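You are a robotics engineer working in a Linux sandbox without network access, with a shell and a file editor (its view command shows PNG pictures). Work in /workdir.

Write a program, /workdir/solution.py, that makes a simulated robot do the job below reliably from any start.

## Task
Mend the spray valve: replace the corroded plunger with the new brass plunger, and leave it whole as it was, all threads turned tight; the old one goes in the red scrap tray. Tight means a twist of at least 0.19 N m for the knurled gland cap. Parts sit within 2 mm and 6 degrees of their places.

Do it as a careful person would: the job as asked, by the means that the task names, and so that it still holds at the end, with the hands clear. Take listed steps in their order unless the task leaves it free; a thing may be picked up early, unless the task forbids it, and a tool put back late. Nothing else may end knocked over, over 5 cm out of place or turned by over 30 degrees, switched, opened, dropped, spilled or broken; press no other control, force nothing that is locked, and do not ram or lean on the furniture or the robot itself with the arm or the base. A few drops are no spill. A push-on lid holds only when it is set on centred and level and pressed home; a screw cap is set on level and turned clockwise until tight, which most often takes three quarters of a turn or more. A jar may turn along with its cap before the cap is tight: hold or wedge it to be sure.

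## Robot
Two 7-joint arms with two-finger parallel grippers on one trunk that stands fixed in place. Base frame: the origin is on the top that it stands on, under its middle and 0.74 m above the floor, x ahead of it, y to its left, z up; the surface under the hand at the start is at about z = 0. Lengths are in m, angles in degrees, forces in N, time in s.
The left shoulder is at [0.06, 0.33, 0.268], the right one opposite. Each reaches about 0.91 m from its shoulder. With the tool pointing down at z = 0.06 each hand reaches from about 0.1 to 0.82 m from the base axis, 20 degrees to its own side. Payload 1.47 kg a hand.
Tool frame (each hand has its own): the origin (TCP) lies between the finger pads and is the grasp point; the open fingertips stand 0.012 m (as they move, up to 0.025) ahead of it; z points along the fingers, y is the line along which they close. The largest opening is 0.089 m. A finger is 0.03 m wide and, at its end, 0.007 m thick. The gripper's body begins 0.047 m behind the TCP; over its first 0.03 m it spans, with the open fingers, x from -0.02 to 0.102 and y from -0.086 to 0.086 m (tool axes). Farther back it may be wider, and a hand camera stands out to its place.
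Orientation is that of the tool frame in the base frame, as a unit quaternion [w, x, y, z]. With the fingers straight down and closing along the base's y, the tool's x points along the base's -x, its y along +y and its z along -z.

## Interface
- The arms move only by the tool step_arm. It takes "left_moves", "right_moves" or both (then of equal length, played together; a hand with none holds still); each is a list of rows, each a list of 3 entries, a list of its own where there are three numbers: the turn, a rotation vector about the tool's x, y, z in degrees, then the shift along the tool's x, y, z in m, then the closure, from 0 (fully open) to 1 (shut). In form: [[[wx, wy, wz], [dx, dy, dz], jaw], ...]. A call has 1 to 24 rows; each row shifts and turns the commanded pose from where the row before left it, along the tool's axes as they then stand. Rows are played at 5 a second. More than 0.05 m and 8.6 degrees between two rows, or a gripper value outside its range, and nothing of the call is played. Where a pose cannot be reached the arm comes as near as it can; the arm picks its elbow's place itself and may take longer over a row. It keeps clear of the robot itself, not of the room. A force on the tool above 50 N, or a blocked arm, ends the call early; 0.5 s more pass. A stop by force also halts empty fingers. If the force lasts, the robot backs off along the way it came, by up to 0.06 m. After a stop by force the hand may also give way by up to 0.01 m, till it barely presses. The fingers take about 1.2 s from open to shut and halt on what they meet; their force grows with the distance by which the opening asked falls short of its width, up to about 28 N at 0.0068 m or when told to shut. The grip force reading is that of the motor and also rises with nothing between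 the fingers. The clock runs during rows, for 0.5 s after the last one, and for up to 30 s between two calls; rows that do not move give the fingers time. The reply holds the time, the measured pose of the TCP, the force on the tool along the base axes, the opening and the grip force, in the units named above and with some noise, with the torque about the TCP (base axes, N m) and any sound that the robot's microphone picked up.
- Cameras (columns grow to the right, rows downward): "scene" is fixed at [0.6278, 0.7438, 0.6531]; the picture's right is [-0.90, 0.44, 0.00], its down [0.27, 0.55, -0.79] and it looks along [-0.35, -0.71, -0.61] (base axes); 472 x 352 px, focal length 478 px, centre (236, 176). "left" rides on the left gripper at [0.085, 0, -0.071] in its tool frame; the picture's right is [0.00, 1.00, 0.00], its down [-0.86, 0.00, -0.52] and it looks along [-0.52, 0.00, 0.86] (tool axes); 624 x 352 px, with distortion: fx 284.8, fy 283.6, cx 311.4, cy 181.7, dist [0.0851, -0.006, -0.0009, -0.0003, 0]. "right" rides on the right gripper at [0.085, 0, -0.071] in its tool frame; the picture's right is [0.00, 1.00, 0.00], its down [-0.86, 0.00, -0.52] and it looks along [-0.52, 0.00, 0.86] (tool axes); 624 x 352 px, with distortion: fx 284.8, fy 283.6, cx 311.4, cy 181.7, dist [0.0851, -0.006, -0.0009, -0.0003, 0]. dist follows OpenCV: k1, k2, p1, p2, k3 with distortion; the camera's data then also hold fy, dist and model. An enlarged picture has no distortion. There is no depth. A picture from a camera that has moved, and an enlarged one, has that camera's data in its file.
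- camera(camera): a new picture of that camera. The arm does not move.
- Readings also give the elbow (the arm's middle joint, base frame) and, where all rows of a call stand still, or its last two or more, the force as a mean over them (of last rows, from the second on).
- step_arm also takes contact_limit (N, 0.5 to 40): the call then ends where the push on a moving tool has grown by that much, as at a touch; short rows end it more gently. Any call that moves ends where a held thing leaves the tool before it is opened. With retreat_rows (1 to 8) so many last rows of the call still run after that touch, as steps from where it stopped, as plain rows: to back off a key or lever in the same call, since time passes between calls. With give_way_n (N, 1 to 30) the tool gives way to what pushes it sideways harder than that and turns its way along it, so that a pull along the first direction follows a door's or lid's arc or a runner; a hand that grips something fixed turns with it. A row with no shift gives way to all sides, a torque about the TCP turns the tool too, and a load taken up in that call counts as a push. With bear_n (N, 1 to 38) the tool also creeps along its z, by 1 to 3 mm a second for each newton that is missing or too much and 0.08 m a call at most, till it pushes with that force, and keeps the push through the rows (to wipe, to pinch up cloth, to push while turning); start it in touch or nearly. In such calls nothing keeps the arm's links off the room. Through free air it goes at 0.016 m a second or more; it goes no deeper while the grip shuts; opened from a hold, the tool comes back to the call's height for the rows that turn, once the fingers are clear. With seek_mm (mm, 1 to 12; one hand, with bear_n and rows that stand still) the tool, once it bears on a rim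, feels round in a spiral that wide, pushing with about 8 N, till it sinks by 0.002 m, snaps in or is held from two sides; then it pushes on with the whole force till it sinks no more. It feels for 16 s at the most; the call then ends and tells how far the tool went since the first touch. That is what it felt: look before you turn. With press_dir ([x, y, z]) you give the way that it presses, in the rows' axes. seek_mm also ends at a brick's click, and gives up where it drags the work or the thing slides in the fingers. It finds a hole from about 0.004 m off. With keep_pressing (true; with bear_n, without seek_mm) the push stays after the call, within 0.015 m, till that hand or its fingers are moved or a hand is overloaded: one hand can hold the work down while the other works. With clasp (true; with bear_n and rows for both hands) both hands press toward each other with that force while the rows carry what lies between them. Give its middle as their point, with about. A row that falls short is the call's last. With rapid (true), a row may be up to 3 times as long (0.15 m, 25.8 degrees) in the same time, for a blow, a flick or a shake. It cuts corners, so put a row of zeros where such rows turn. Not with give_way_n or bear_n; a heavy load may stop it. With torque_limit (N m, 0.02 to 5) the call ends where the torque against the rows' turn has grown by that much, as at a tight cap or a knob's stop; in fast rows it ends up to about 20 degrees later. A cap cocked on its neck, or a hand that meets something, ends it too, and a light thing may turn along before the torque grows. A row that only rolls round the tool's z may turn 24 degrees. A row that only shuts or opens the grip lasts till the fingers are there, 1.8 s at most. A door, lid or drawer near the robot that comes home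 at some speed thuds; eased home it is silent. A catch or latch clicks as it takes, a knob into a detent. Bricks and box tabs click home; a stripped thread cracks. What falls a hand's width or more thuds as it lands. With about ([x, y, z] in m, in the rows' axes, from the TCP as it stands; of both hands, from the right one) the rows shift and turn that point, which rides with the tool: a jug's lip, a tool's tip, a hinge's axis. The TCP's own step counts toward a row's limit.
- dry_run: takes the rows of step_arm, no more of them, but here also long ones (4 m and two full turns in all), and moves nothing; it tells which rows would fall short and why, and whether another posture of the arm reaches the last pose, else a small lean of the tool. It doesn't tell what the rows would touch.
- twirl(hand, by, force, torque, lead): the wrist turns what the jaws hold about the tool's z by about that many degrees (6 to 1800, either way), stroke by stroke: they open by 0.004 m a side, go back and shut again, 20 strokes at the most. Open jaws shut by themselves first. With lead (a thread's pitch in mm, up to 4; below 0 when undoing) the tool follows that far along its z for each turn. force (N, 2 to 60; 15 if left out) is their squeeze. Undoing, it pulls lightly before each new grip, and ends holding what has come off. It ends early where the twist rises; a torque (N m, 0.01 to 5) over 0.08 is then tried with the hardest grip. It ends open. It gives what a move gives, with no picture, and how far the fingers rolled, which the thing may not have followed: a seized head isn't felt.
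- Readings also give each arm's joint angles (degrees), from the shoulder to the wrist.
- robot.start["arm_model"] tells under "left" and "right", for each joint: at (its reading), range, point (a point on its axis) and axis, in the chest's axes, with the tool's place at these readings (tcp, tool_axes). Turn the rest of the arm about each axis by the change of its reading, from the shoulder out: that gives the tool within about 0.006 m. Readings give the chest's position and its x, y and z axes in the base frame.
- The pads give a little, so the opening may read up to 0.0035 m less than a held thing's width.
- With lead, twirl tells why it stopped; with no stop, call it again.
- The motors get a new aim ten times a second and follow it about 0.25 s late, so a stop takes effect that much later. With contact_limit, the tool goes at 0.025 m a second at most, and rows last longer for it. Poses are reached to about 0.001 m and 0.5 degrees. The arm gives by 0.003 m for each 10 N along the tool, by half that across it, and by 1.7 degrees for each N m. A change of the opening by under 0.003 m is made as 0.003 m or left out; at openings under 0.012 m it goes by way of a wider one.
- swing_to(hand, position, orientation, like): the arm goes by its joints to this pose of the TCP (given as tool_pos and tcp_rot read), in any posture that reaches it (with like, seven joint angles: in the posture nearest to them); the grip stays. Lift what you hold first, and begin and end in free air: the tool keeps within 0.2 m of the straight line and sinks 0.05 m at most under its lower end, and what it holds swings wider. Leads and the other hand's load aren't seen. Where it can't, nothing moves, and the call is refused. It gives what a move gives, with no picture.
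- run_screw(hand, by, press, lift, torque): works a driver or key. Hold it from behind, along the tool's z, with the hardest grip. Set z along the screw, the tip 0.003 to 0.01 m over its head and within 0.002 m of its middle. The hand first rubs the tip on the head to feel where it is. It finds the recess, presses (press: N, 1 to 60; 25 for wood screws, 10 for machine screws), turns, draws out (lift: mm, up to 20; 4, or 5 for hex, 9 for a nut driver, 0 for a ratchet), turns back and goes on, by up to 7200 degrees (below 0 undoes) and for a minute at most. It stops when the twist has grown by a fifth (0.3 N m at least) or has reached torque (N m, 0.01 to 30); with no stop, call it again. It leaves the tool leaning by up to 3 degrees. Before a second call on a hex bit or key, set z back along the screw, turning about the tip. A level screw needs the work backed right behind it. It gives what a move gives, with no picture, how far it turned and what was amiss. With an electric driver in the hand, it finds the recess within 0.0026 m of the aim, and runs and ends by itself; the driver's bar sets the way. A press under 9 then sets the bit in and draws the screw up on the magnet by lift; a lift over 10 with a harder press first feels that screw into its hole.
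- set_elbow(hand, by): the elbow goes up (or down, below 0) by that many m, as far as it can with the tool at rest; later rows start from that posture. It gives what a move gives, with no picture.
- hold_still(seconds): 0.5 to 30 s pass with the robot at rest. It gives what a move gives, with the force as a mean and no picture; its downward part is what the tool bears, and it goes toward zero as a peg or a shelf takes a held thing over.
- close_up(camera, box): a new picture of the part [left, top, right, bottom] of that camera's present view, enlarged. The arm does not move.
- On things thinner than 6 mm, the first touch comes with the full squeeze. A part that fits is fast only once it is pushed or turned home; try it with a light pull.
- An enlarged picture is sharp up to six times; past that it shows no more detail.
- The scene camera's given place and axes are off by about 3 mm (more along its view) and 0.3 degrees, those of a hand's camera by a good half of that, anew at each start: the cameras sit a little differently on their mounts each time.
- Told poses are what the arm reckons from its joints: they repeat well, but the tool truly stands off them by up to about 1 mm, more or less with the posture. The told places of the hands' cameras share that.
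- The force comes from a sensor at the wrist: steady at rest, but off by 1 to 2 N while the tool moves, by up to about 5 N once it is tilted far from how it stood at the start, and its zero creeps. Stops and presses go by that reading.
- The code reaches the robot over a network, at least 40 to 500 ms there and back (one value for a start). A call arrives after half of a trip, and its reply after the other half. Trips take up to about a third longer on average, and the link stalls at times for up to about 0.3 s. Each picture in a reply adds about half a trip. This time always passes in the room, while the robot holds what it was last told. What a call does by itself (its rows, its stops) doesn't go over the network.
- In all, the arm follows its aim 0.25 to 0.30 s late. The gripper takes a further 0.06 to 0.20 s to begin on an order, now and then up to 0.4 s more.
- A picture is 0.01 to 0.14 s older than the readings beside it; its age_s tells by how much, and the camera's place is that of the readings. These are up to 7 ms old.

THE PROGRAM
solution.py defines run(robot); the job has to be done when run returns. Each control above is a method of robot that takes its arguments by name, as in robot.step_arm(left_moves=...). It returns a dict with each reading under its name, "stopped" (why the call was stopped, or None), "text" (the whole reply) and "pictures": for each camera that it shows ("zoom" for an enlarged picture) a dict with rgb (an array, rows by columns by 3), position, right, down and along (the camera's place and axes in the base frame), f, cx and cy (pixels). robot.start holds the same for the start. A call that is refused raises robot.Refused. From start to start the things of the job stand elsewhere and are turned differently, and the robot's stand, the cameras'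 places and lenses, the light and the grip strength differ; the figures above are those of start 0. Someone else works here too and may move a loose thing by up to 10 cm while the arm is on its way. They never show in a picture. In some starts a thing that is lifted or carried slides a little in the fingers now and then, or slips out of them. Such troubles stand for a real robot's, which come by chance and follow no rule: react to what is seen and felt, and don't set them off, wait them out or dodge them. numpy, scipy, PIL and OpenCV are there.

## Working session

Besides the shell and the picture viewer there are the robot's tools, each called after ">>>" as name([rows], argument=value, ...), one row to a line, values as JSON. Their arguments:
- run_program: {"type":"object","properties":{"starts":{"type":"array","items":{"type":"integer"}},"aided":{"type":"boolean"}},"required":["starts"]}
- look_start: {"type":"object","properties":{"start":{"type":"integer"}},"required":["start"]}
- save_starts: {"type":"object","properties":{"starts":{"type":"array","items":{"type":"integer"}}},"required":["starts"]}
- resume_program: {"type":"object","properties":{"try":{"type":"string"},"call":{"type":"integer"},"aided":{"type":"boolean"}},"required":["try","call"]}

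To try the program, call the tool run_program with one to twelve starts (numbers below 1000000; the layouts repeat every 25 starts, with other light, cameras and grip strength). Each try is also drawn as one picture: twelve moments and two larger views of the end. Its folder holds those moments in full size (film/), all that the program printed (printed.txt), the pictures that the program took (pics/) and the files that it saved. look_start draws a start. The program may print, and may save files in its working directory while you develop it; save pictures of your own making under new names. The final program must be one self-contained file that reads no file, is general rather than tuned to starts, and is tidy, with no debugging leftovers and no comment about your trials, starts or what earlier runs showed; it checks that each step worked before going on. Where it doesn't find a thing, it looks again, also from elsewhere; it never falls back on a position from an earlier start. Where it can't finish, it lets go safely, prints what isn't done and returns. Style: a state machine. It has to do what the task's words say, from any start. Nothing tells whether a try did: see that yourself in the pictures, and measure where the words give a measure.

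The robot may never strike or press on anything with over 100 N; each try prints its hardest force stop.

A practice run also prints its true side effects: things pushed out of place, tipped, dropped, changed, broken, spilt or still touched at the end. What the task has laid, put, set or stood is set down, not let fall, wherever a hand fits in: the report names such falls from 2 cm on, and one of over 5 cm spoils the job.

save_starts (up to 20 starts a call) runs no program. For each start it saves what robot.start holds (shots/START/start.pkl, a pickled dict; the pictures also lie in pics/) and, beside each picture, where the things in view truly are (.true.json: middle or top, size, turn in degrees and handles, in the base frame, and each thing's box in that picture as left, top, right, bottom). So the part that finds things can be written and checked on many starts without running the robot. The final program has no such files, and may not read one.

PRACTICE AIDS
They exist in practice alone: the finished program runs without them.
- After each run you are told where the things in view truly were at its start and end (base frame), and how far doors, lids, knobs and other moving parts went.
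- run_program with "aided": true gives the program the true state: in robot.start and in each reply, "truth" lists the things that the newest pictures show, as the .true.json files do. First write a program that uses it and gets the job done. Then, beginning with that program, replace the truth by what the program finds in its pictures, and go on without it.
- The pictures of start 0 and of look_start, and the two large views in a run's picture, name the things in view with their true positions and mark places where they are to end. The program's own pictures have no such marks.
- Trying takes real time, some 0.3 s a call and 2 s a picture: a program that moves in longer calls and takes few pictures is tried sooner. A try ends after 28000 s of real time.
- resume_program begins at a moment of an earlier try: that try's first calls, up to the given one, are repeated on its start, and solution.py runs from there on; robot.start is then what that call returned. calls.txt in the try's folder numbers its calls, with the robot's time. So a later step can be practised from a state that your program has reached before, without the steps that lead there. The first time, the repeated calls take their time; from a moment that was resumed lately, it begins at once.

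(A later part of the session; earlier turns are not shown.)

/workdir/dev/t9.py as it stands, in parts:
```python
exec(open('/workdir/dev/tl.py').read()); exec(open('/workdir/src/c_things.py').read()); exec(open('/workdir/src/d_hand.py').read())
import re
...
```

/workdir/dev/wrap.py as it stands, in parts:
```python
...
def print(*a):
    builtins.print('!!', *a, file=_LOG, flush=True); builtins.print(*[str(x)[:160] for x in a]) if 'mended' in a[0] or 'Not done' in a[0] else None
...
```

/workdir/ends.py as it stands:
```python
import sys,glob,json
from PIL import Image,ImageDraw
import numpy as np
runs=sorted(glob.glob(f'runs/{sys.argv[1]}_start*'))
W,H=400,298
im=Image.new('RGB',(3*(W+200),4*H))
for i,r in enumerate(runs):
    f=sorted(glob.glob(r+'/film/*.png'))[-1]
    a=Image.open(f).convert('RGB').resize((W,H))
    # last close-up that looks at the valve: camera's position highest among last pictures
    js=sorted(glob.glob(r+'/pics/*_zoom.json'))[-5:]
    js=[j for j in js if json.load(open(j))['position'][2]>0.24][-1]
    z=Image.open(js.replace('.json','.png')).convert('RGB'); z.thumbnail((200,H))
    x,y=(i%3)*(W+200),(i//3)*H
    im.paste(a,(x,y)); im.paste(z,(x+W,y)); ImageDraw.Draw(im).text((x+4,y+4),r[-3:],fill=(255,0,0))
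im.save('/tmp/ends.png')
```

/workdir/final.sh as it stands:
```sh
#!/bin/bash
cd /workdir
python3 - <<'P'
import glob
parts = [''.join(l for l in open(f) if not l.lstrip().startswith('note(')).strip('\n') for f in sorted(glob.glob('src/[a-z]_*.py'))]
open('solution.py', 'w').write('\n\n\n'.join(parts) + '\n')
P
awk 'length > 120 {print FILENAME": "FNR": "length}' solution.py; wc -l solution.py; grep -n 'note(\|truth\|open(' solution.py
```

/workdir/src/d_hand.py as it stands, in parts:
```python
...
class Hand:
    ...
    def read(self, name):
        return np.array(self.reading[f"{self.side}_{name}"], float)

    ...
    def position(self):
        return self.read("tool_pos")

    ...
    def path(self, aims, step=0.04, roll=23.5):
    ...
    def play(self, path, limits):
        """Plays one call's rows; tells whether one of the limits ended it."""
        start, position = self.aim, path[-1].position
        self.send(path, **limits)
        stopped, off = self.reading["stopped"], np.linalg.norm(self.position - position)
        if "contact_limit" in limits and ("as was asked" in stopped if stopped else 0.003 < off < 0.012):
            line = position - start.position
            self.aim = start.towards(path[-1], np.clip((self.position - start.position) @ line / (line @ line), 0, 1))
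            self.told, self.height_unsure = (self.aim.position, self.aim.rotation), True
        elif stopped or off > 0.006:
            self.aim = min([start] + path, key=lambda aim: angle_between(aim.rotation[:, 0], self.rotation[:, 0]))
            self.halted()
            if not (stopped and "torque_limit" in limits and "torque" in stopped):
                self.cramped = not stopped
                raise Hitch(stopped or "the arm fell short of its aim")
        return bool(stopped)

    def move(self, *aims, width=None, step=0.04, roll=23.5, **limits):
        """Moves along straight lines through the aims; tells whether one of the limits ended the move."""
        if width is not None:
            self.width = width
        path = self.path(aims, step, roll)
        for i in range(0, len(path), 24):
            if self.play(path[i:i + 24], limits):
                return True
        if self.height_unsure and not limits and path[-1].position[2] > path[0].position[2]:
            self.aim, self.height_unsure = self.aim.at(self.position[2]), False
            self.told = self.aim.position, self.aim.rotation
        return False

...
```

```bash
cd /workdir && cat > solution.py <<'E'
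def run(robot):
    s = robot.start
    print(s["stopped"], s["right_tool_pos"], s["right_force"], s["right_opening"])
    r = robot.step_arm(right_moves=[[[0, 0, 0], [0, 0, 0], 0.6]])
    print(r["stopped"], r["right_tool_pos"], r["right_force"], r["right_opening"])
    r = robot.step_arm(right_moves=[[[0, 0, 0], [0, 0, -0.03], 0.6]])
    print(r["stopped"], r["right_tool_pos"], r["right_force"], r["right_opening"])
E
grep -h -v '^      T' runs/02[5-9]*/log.txt | grep -A4 "contact_limit': 12}" | grep step_ | awk '{printf "%s ", $0; if (NR%3==0) print ""}' | python3 -c "
import sys,re
for l in sys.stdin:
    z=re.findall(r'\[[-\d.]+, [-\d.]+, ([\d.]+)\] F \[[^,]+,[^,]+, ([-\d.]+)\]',l); print(z, re.findall(r'STOP stopped in row \d+',l))
" | sort | awk 'NR%2==0' | head -30
```

```text
[('0.1458', '9.8'), ('0.146', '-0.2'), ('0.1808', '0.1')] []
[('0.1469', '1.0'), ('0.1468', '-0.1'), ('0.1847', '0.2')] ['STOP stopped in row 7']
[('0.1471', '0.9'), ('0.147', '0.0'), ('0.1842', '-0.2')] ['STOP stopped in row 7']
[('0.1472', '1.1'), ('0.1471', '0.6'), ('0.1843', '0.4')] ['STOP stopped in row 7']
[('0.1472', '1.6'), ('0.1471', '0.6'), ('0.1851', '1.0')] ['STOP stopped in row 7']
[('0.1473', '1.0'), ('0.1472', '0.2'), ('0.1844', '0.5')] ['STOP stopped in row 7']
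[('0.1474', '-0.1'), ('0.1473', '-0.6'), ('0.1848', '-0.8')] ['STOP stopped in row 7']
[('0.1474', '0.9'), ('0.1472', '0.0'), ('0.1844', '0.0')] ['STOP stopped in row 7']
[('0.1475', '0.2'), ('0.1475', '-0.7'), ('0.185', '-1.0')] ['STOP stopped in row 7']
[('0.1475', '1.4'), ('0.1475', '0.0'), ('0.1847', '-0.3')] ['STOP stopped in row 7']
[('0.1476', '0.7'), ('0.1474', '-0.1'), ('0.1856', '-0.2')] ['STOP stopped in row 7']
[('0.1476', '1.4'), ('0.1476', '0.1'), ('0.1843', '-0.2')] ['STOP stopped in row 7']
[('0.1476', '1.5'), ('0.1475', '0.1'), ('0.1846', '-0.3')] ['STOP stopped in row 7']
[('0.1477', '0.9'), ('0.1478', '0.1'), ('0.1842', '0.0')] ['STOP stopped in row 7']
[('0.1477', '1.4'), ('0.1476', '0.1'), ('0.1849', '0.7')] ['STOP stopped in row 7']
[('0.1478', '1.4'), ('0.1478', '0.5'), ('0.1852', '0.5')] ['STOP stopped in row 7']
[('0.1479', '1.0'), ('0.1478', '-0.1'), ('0.1846', '-0.8')] ['STOP stopped in row 7']
[('0.148', '1.6'), ('0.1479', '0.3'), ('0.1844', '0.0')] ['STOP stopped in row 7']
[('0.1486', '0.7'), ('0.1486', '0.0'), ('0.1855', '0.1')] ['STOP stopped in row 7']
```

>>> resume_program(try="030_start116", call=286, aided=false)

```text
start 116: the program ran to its end; ended at 421 s after 2 calls; force stops 0; side effects: none; picture: runs/033_start116/film.png
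truly, at the start (base frame, m): clamped spray head middle [0.321, -0.181, 0.041], turned -59.0 degrees; new brass plunger middle [0.436, 0.096, 0.035], turned -81.0 degrees; blue push cap middle [0.295, -0.139, 0.129], turned -59.0 degrees; knurled gland cap middle [0.295, -0.139, 0.094], turned -59.0 degrees; valve scrap top [0.34, -0.4, 0.004], turned -90.0 degrees; spray valve leaflet middle [0.609, -0.15, 0.133], turned -90.0 degrees; yellow parts tray middle [0.366, 0.125, 0.007], turned -81.0 degrees; red scrap tray middle [0.34, -0.4, 0.007], turned -90.0 degrees
truly, at the end (base frame, m): clamped spray head middle [0.321, -0.181, 0.041], turned -59.0 degrees; new brass plunger middle [0.295, -0.138, 0.101], turned -87.0 degrees; blue push cap middle [0.295, -0.138, 0.129], turned -64.0 degrees; knurled gland cap middle [0.295, -0.139, 0.094], turned 123.0 degrees; corroded plunger middle [0.354, -0.401, 0.035], turned -70.0 degrees; valve scrap top [0.34, -0.4, 0.004], turned -90.0 degrees; red scrap tray middle [0.34, -0.4, 0.007], turned -90.0 degrees; spray valve leaflet middle [0.609, -0.15, 0.133], turned -90.0 degrees; yellow parts tray middle [0.366, 0.125, 0.007], turned -81.0 degrees
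None [0.2953, -0.1381, 0.1474] [-2.3, -1.8, 10.4] 0.0217
None [0.2952, -0.1382, 0.1476] [0.0, 0.4, -0.1] 0.0355
None [0.2946, -0.1386, 0.1722] [0.2, 0.4, -0.1] 0.0355
```

```bash
cd /workdir && python3 - <<'E'
p='src/d_hand.py'; s=open(p).read()
old="""        elif stopped or off > 0.006:
"""
new="""        elif stopped or off > (0.012 if self.height_unsure else 0.006):
"""
assert old in s; s=s.replace(old,new)
old="""        path = self.path(aims, step, roll)
        for i in range(0, len(path), 24):
            if self.play(path[i:i + 24], limits):
                return True
        if self.height_unsure and not limits and path[-1].position[2] > path[0].position[2]:
"""
new="""        path = self.path(aims, step, roll)
        rise = path[-1].position[2] - self.aim.position[2]
        for i in range(0, len(path), 24):
            if self.play(path[i:i + 24], limits):
                return True
        if self.height_unsure and not limits and rise > 0.015:      # clear of a touch, the reading holds again
"""
assert old in s; s=s.replace(old,new)
open(p,'w').write(s)
E
./final.sh; diff /tmp/final_v1.py solution.py; cp solution.py /tmp/final_v2.py
```

```text
1477 solution.py
785c785
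<         elif stopped or off > 0.006:
---
>         elif stopped or off > (0.012 if self.height_unsure else 0.006):
797a798
>         rise = path[-1].position[2] - self.aim.position[2]
801c802
<         if self.height_unsure and not limits and path[-1].position[2] > path[0].position[2]:
---
>         if self.height_unsure and not limits and rise > 0.015:      # clear of a touch, the reading holds again
```

>>> run_program(starts=[133,134,135,136,137,138,139,140,141,142,143,144], aided=false)

```text
start 133: the program ran to its end; ended at 430 s after 301 calls; force stops 0; side effects: none; picture: runs/034_start133/film.png
truly, at the start (base frame, m): clamped spray head middle [0.302, 0.154, 0.041], turned -144.0 degrees; new brass plunger middle [0.487, 0.303, 0.035], turned -130.0 degrees; blue push cap middle [0.343, 0.183, 0.129], turned -144.0 degrees; knurled gland cap middle [0.343, 0.183, 0.094], turned -144.0 degrees; valve scrap top [0.17, -0.028, 0.004], turned -135.0 degrees; yellow parts tray middle [0.462, 0.376, 0.007], turned -130.0 degrees; spray valve leaflet middle [0.57, 0.039, 0.133], turned -127.0 degrees
truly, at the end (base frame, m): clamped spray head middle [0.302, 0.154, 0.041], turned -144.0 degrees; blue push cap middle [0.343, 0.182, 0.129], turned -140.0 degrees; knurled gland cap middle [0.343, 0.183, 0.094], turned 119.0 degrees; corroded plunger middle [0.188, -0.064, 0.035], turned 172.0 degrees; valve scrap top [0.17, -0.028, 0.004], turned -135.0 degrees; red scrap tray middle [0.17, -0.028, 0.007], turned -135.0 degrees; insulating tape middle [0.248, -0.346, 0.01], turned -135.0 degrees; spray valve leaflet middle [0.57, 0.039, 0.133], turned -127.0 degrees
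The valve is mended and the corroded plunger is in the scrap tray.

start 134: the program ran to its end; ended at 433 s after 295 calls; force stops 0; side effects: none; picture: runs/034_start134/film.png
truly, at the start (base frame, m): clamped spray head middle [0.311, 0.134, 0.041], turned -121.0 degrees; new brass plunger middle [0.516, 0.304, 0.035], turned -119.0 degrees; blue push cap middle [0.336, 0.177, 0.129], turned -121.0 degrees; knurled gland cap middle [0.336, 0.177, 0.094], turned -121.0 degrees; valve scrap top [0.17, -0.028, 0.004], turned -135.0 degrees; spray valve leaflet middle [0.558, 0.067, 0.133], turned -130.0 degrees; yellow parts tray middle [0.478, 0.371, 0.007], turned -119.0 degrees
truly, at the end (base frame, m): clamped spray head middle [0.311, 0.134, 0.041], turned -121.0 degrees; blue push cap middle [0.337, 0.177, 0.129], turned -127.0 degrees; knurled gland cap middle [0.336, 0.177, 0.094], turned 32.0 degrees; corroded plunger middle [0.179, -0.07, 0.035], turned -128.0 degrees; valve scrap top [0.17, -0.028, 0.004], turned -135.0 degrees; red scrap tray middle [0.17, -0.028, 0.007], turned -135.0 degrees; insulating tape middle [0.248, -0.346, 0.01], turned -135.0 degrees; spray valve leaflet middle [0.558, 0.067, 0.133], turned -130.0 degrees
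The valve is mended and the corroded plunger is in the scrap tray.

start 135: the program ran to its end; ended at 549 s after 306 calls; force stops 0; side effects: none; picture: runs/034_start135/film.png
truly, at the start (base frame, m): clamped spray head middle [0.353, 0.105, 0.041], turned -128.0 degrees; new brass plunger middle [0.509, 0.288, 0.035], turned -138.0 degrees; blue push cap middle [0.383, 0.144, 0.129], turned -128.0 degrees; knurled gland cap middle [0.383, 0.144, 0.094], turned -128.0 degrees; valve scrap top [0.17, -0.028, 0.004], turned -135.0 degrees; yellow parts tray middle [0.496, 0.364, 0.007], turned -138.0 degrees; red scrap tray middle [0.17, -0.028, 0.007], turned -135.0 degrees; spray valve leaflet middle [0.589, 0.054, 0.133], turned -130.0 degrees
truly, at the end (base frame, m): clamped spray head middle [0.353, 0.105, 0.041], turned -128.0 degrees; blue push cap middle [0.383, 0.144, 0.129], turned -103.0 degrees; knurled gland cap middle [0.383, 0.144, 0.094], turned 157.0 degrees; corroded plunger middle [0.187, -0.044, 0.035], turned 144.0 degrees; valve scrap top [0.17, -0.028, 0.004], turned -135.0 degrees; red scrap tray middle [0.17, -0.028, 0.007], turned -135.0 degrees; insulating tape middle [0.247, -0.346, 0.01], turned -135.0 degrees; spray valve leaflet middle [0.589, 0.054, 0.133], turned -130.0 degrees
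The valve is mended and the corroded plunger is in the scrap tray.

start 136: the program ran to its end; ended at 598 s after 354 calls; force stops 0; side effects: none; picture: runs/034_start136/film.png
truly, at the start (base frame, m): clamped spray head middle [0.289, -0.24, 0.041], turned -91.0 degrees; new brass plunger middle [0.249, -0.011, 0.035], turned -115.0 degrees; blue push cap middle [0.29, -0.19, 0.129], turned -91.0 degrees; knurled gland cap middle [0.29, -0.19, 0.094], turned -91.0 degrees; valve scrap top [0.29, -0.45, 0.004], turned -90.0 degrees; spray valve leaflet middle [0.525, -0.189, 0.133], turned -93.0 degrees; red scrap tray middle [0.29, -0.45, 0.007], turned -90.0 degrees; yellow parts tray middle [0.207, 0.053, 0.007], turned -115.0 degrees
truly, at the end (base frame, m): clamped spray head middle [0.289, -0.24, 0.041], turned -91.0 degrees; blue push cap middle [0.29, -0.19, 0.129], turned -113.0 degrees; knurled gland cap middle [0.29, -0.19, 0.094], turned 154.0 degrees; corroded plunger middle [0.279, -0.45, 0.035], turned -70.0 degrees; valve scrap top [0.29, -0.45, 0.004], turned -90.0 degrees; red scrap tray middle [0.29, -0.45, 0.007], turned -90.0 degrees; spray valve leaflet middle [0.525, -0.189, 0.133], turned -93.0 degrees; insulating tape middle [0.57, -0.62, 0.01], turned -90.0 degrees
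pick_up: the fingers missed the return spring
pick_up: the return spring is not where it was
The valve is mended and the corroded plunger is in the scrap tray.

start 137: the program ran to its end; ended at 440 s after 294 calls; force stops 0; side effects: none; picture: runs/034_start137/film.png
truly, at the start (base frame, m): clamped spray head middle [0.276, -0.185, 0.041], turned -60.0 degrees; new brass plunger middle [0.426, 0.087, 0.035], turned -74.0 degrees; blue push cap middle [0.251, -0.141, 0.129], turned -60.0 degrees; knurled gland cap middle [0.251, -0.141, 0.094], turned -60.0 degrees; valve scrap top [0.34, -0.4, 0.004], turned -90.0 degrees; spray valve leaflet middle [0.609, -0.15, 0.133], turned -90.0 degrees; yellow parts tray middle [0.353, 0.107, 0.007], turned -74.0 degrees; red scrap tray middle [0.34, -0.4, 0.007], turned -90.0 degrees; torch middle [0.63, 0.29, 0.022], turned -70.0 degrees
truly, at the end (base frame, m): clamped spray head middle [0.276, -0.184, 0.041], turned -60.0 degrees; new brass plunger middle [0.251, -0.141, 0.101], turned -75.0 degrees; blue push cap middle [0.251, -0.141, 0.129], turned -35.0 degrees; knurled gland cap middle [0.251, -0.141, 0.094], turned 93.0 degrees; corroded plunger middle [0.34, -0.402, 0.035], turned -94.0 degrees; valve scrap top [0.34, -0.4, 0.004], turned -90.0 degrees; red scrap tray middle [0.34, -0.4, 0.007], turned -90.0 degrees; spray valve leaflet middle [0.609, -0.15, 0.133], turned -90.0 degrees; insulating tape middle [0.62, -0.57, 0.01], turned -90.0 degrees
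The valve is mended and the corroded plunger is in the scrap tray.

start 138: the program ran to its end; ended at 417 s after 291 calls; force stops 0; side effects: none; picture: runs/034_start138/film.png
truly, at the start (base frame, m): clamped spray head middle [0.325, 0.104, 0.041], turned 161.0 degrees; new brass plunger middle [0.501, 0.27, 0.035], turned -131.0 degrees; blue push cap middle [0.373, 0.088, 0.129], turned 161.0 degrees; knurled gland cap middle [0.373, 0.088, 0.094], turned 161.0 degrees; valve scrap top [0.17, -0.028, 0.004], turned -135.0 degrees; spray valve leaflet middle [0.542, -0.021, 0.133], turned -135.0 degrees; red scrap tray middle [0.17, -0.028, 0.007], turned -135.0 degrees
truly, at the end (base frame, m): clamped spray head middle [0.325, 0.104, 0.041], turned 161.0 degrees; blue push cap middle [0.373, 0.087, 0.129], turned 161.0 degrees; knurled gland cap middle [0.373, 0.088, 0.094], turned 17.0 degrees; corroded plunger middle [0.187, -0.044, 0.035], turned 64.0 degrees; valve scrap top [0.17, -0.028, 0.004], turned -135.0 degrees; red scrap tray middle [0.17, -0.028, 0.007], turned -135.0 degrees; spray valve leaflet middle [0.542, -0.021, 0.133], turned -135.0 degrees; insulating tape middle [0.247, -0.346, 0.01], turned -135.0 degrees
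The valve is mended and the corroded plunger is in the scrap tray.

start 139: the program ran to its end; ended at 448 s after 294 calls; force stops 0; side effects: none; picture: runs/034_start139/film.png
truly, at the start (base frame, m): clamped spray head middle [0.184, 0.11, 0.041], turned -117.0 degrees; new brass plunger middle [0.401, 0.195, 0.035], turned -136.0 degrees; blue push cap middle [0.207, 0.155, 0.129], turned -117.0 degrees; knurled gland cap middle [0.207, 0.155, 0.094], turned -117.0 degrees; valve scrap top [0.099, -0.099, 0.004], turned -135.0 degrees; spray valve leaflet middle [0.502, 0.008, 0.133], turned -142.0 degrees; yellow parts tray middle [0.384, 0.269, 0.007], turned -136.0 degrees
truly, at the end (base frame, m): clamped spray head middle [0.184, 0.11, 0.041], turned -117.0 degrees; corroded plunger middle [0.142, -0.109, 0.035], turned -148.0 degrees; valve scrap top [0.099, -0.099, 0.004], turned -135.0 degrees; red scrap tray middle [0.099, -0.099, 0.007], turned -135.0 degrees; insulating tape middle [0.177, -0.417, 0.01], turned -135.0 degrees; spray valve leaflet middle [0.502, 0.008, 0.133], turned -142.0 degrees
The valve is mended and the corroded plunger is in the scrap tray.

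start 140: the program ran to its end; ended at 486 s after 298 calls; force stops 0; side effects: none; picture: runs/034_start140/film.png
truly, at the start (base frame, m): clamped spray head middle [0.24, 0.182, 0.041], turned -125.0 degrees; new brass plunger middle [0.342, 0.433, 0.035], turned -85.0 degrees; blue push cap middle [0.268, 0.223, 0.129], turned -125.0 degrees; knurled gland cap middle [0.268, 0.223, 0.094], turned -125.0 degrees; valve scrap top [0.29, -0.05, 0.004], turned -90.0 degrees; spray valve leaflet middle [0.535, 0.182, 0.133], turned -85.0 degrees; yellow parts tray middle [0.274, 0.468, 0.007], turned -85.0 degrees; red scrap tray middle [0.29, -0.05, 0.007], turned -90.0 degrees; torch middle [0.58, 0.64, 0.022], turned -70.0 degrees; insulating tape middle [0.57, -0.22, 0.01], turned -90.0 degrees
truly, at the end (base frame, m): clamped spray head middle [0.24, 0.182, 0.041], turned -125.0 degrees; return spring middle [0.268, 0.223, 0.091], turned 127.0 degrees; corroded plunger middle [0.303, -0.053, 0.035], turned -126.0 degrees; valve scrap top [0.29, -0.05, 0.004], turned -90.0 degrees; red scrap tray middle [0.29, -0.05, 0.007], turned -90.0 degrees; spray valve leaflet middle [0.535, 0.182, 0.133], turned -85.0 degrees; insulating tape middle [0.57, -0.22, 0.01], turned -90.0 degrees
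The valve is mended and the corroded plunger is in the scrap tray.

start 141: the program ran to its end; ended at 433 s after 295 calls; force stops 0; side effects: none; picture: runs/034_start141/film.png
truly, at the start (base frame, m): clamped spray head middle [0.321, -0.181, 0.041], turned -59.0 degrees; new brass plunger middle [0.436, 0.096, 0.035], turned -81.0 degrees; blue push cap middle [0.295, -0.139, 0.129], turned -59.0 degrees; knurled gland cap middle [0.295, -0.139, 0.094], turned -59.0 degrees; valve scrap top [0.34, -0.4, 0.004], turned -90.0 degrees; red scrap tray middle [0.34, -0.4, 0.007], turned -90.0 degrees; spray valve leaflet middle [0.609, -0.15, 0.133], turned -90.0 degrees; yellow parts tray middle [0.366, 0.125, 0.007], turned -81.0 degrees
truly, at the end (base frame, m): clamped spray head middle [0.321, -0.181, 0.041], turned -59.0 degrees; new brass plunger middle [0.294, -0.138, 0.101], turned -81.0 degrees; blue push cap middle [0.295, -0.138, 0.129], turned -65.0 degrees; knurled gland cap middle [0.295, -0.139, 0.094], turned 104.0 degrees; corroded plunger middle [0.329, -0.399, 0.035], turned -53.0 degrees; valve scrap top [0.34, -0.4, 0.004], turned -90.0 degrees; red scrap tray middle [0.34, -0.4, 0.007], turned -90.0 degrees; spray valve leaflet middle [0.609, -0.15, 0.133], turned -90.0 degrees; insulating tape middle [0.62, -0.57, 0.01], turned -90.0 degrees
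The valve is mended and the corroded plunger is in the scrap tray.

start 142: the program ran to its end; ended at 463 s after 296 calls; force stops 0; side effects: none; picture: runs/034_start142/film.png
truly, at the start (base frame, m): clamped spray head middle [0.361, -0.194, 0.041], turned -147.0 degrees; new brass plunger middle [0.435, 0.041, 0.035], turned -84.0 degrees; blue push cap middle [0.403, -0.166, 0.129], turned -147.0 degrees; knurled gland cap middle [0.403, -0.166, 0.094], turned -147.0 degrees; valve scrap top [0.34, -0.4, 0.004], turned -90.0 degrees; red scrap tray middle [0.34, -0.4, 0.007], turned -90.0 degrees; yellow parts tray middle [0.366, 0.074, 0.007], turned -84.0 degrees; spray valve leaflet middle [0.609, -0.15, 0.133], turned -90.0 degrees
truly, at the end (base frame, m): clamped spray head middle [0.361, -0.194, 0.041], turned -147.0 degrees; new brass plunger middle [0.403, -0.166, 0.101], turned -87.0 degrees; blue push cap middle [0.403, -0.166, 0.129], turned -128.0 degrees; knurled gland cap middle [0.403, -0.166, 0.094], turned -75.0 degrees; corroded plunger middle [0.353, -0.4, 0.035], turned -152.0 degrees; valve scrap top [0.34, -0.4, 0.004], turned -90.0 degrees; red scrap tray middle [0.34, -0.4, 0.007], turned -90.0 degrees; spray valve leaflet middle [0.609, -0.15, 0.133], turned -90.0 degrees; insulating tape middle [0.62, -0.57, 0.01], turned -90.0 degrees
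The valve is mended and the corroded plunger is in the scrap tray.

start 143: the program ran to its end; ended at 470 s after 307 calls; force stops 0; side effects: none; picture: runs/034_start143/film.png
truly, at the start (base frame, m): clamped spray head middle [0.369, 0.089, 0.041], turned -134.0 degrees; new brass plunger middle [0.518, 0.302, 0.035], turned -118.0 degrees; blue push cap middle [0.403, 0.125, 0.129], turned -134.0 degrees; knurled gland cap middle [0.403, 0.125, 0.094], turned -134.0 degrees; valve scrap top [0.17, -0.028, 0.004], turned -135.0 degrees; spray valve leaflet middle [0.566, 0.025, 0.133], turned -137.0 degrees; yellow parts tray middle [0.479, 0.367, 0.007], turned -118.0 degrees; red scrap tray middle [0.17, -0.028, 0.007], turned -135.0 degrees
truly, at the end (base frame, m): clamped spray head middle [0.369, 0.089, 0.041], turned -134.0 degrees; blue push cap middle [0.404, 0.124, 0.129], turned -89.0 degrees; knurled gland cap middle [0.404, 0.125, 0.094], turned -82.0 degrees; corroded plunger middle [0.187, -0.043, 0.035], turned 122.0 degrees; valve scrap top [0.17, -0.028, 0.004], turned -135.0 degrees; red scrap tray middle [0.17, -0.028, 0.007], turned -135.0 degrees; insulating tape middle [0.247, -0.346, 0.01], turned -135.0 degrees; spray valve leaflet middle [0.566, 0.025, 0.133], turned -137.0 degrees
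The valve is mended and the corroded plunger is in the scrap tray.

start 144: the program ran to its end; ended at 619 s after 382 calls; force stops 0; side effects: none; picture: runs/034_start144/film.png
truly, at the start (base frame, m): clamped spray head middle [0.354, 0.115, 0.041], turned -152.0 degrees; new brass plunger middle [0.489, 0.283, 0.035], turned -141.0 degrees; blue push cap middle [0.398, 0.138, 0.129], turned -152.0 degrees; knurled gland cap middle [0.398, 0.138, 0.094], turned -152.0 degrees; valve scrap top [0.17, -0.028, 0.004], turned -135.0 degrees; spray valve leaflet middle [0.572, 0.023, 0.133], turned -136.0 degrees; red scrap tray middle [0.17, -0.028, 0.007], turned -135.0 degrees; yellow parts tray middle [0.479, 0.359, 0.007], turned -141.0 degrees
truly, at the end (base frame, m): clamped spray head middle [0.354, 0.115, 0.041], turned -152.0 degrees; blue push cap middle [0.398, 0.138, 0.129], turned -128.0 degrees; knurled gland cap middle [0.398, 0.138, 0.094], turned -179.0 degrees; corroded plunger middle [0.187, -0.044, 0.035], turned 161.0 degrees; valve scrap top [0.17, -0.028, 0.004], turned -135.0 degrees; red scrap tray middle [0.17, -0.028, 0.007], turned -135.0 degrees; insulating tape middle [0.248, -0.346, 0.01], turned -135.0 degrees; spray valve leaflet middle [0.572, 0.023, 0.133], turned -136.0 degrees
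put_on: stopped in row 2 (left hand): the held thing left the tool; the commanded pose is now the measured one
The valve is mended and the corroded plunger is in the scrap tray.
```

```bash
cd /workdir && python3 ends.py 034; python3 - <<'E'
from PIL import Image
im=Image.new('RGB',(1280,800))
for i,s in enumerate((139,140)):
    a=Image.open(f'/workdir/runs/034_start{s}/film.png').convert('RGB'); im.paste(a.crop((0,600,1280,1000)),(0,400*i))
im.save('/tmp/m.png')
E
```

```text
(no output)
```

View /tmp/ends.png

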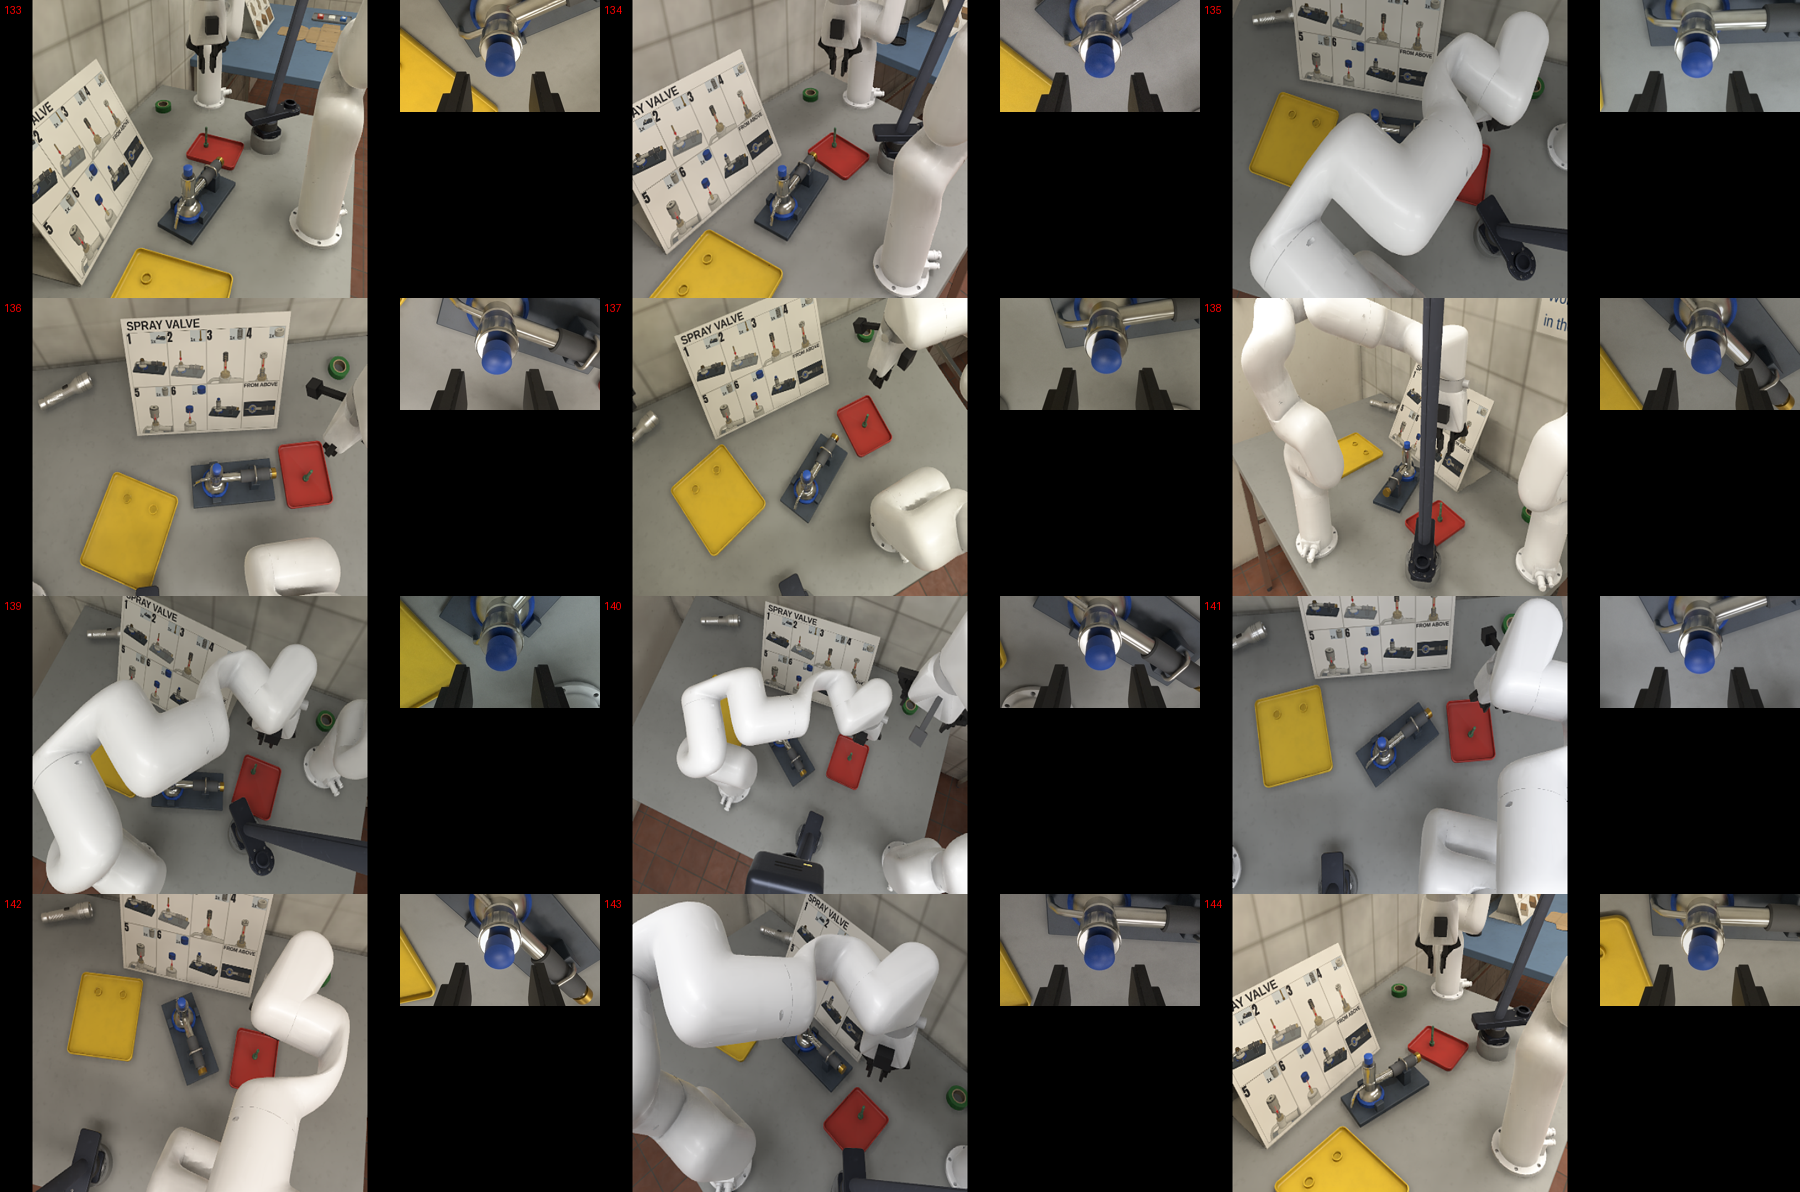

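View /tmp/m.png

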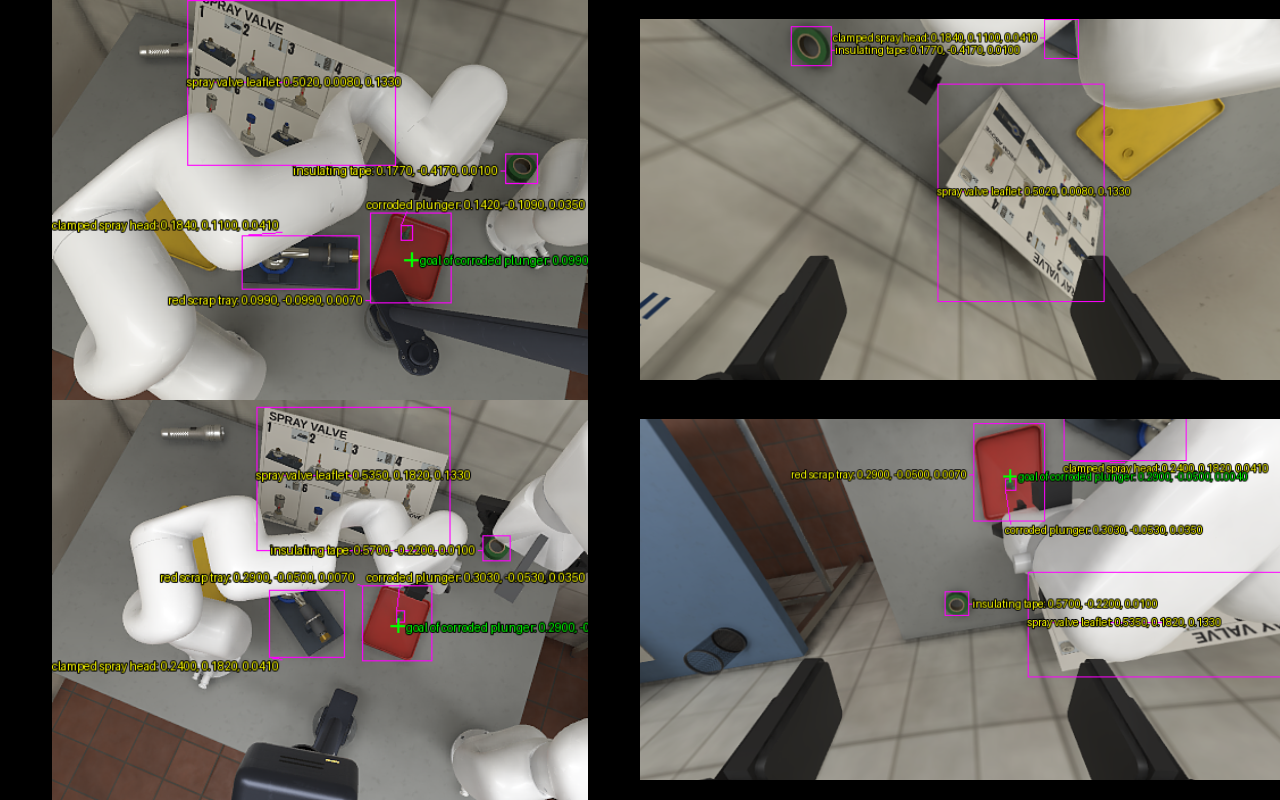

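```bash
cd /workdir && python3 - <<'E'
from PIL import Image,ImageDraw
import glob
im=Image.new('RGB',(1800,4*172))
for k,s in enumerate((136,144)):
    fs=sorted(glob.glob(f'runs/034_start{s}/pics/*.png'))
    L=[i for i,f in enumerate(fs) if ('_left' in f or '_right' in f)]
    # the last run of four wide views is the search
    runs=[i for i in L if all(i+j in L for j in range(4))]
    i=runs[-1]
    sel=fs[i-6:i]+fs[i+3:i+9]
    for n,f in enumerate(sel):
        a=Image.open(f).convert('RGB'); a.thumbnail((300,170)); p=((n%6)*300,(2*k+n//6)*172); im.paste(a,p); ImageDraw.Draw(im).text((p[0]+3,p[1]+3),f'{s} '+f.split('/')[-1],fill=(255,0,0))
im.save('/tmp/m.png')
E
```

```text
(no output)
```

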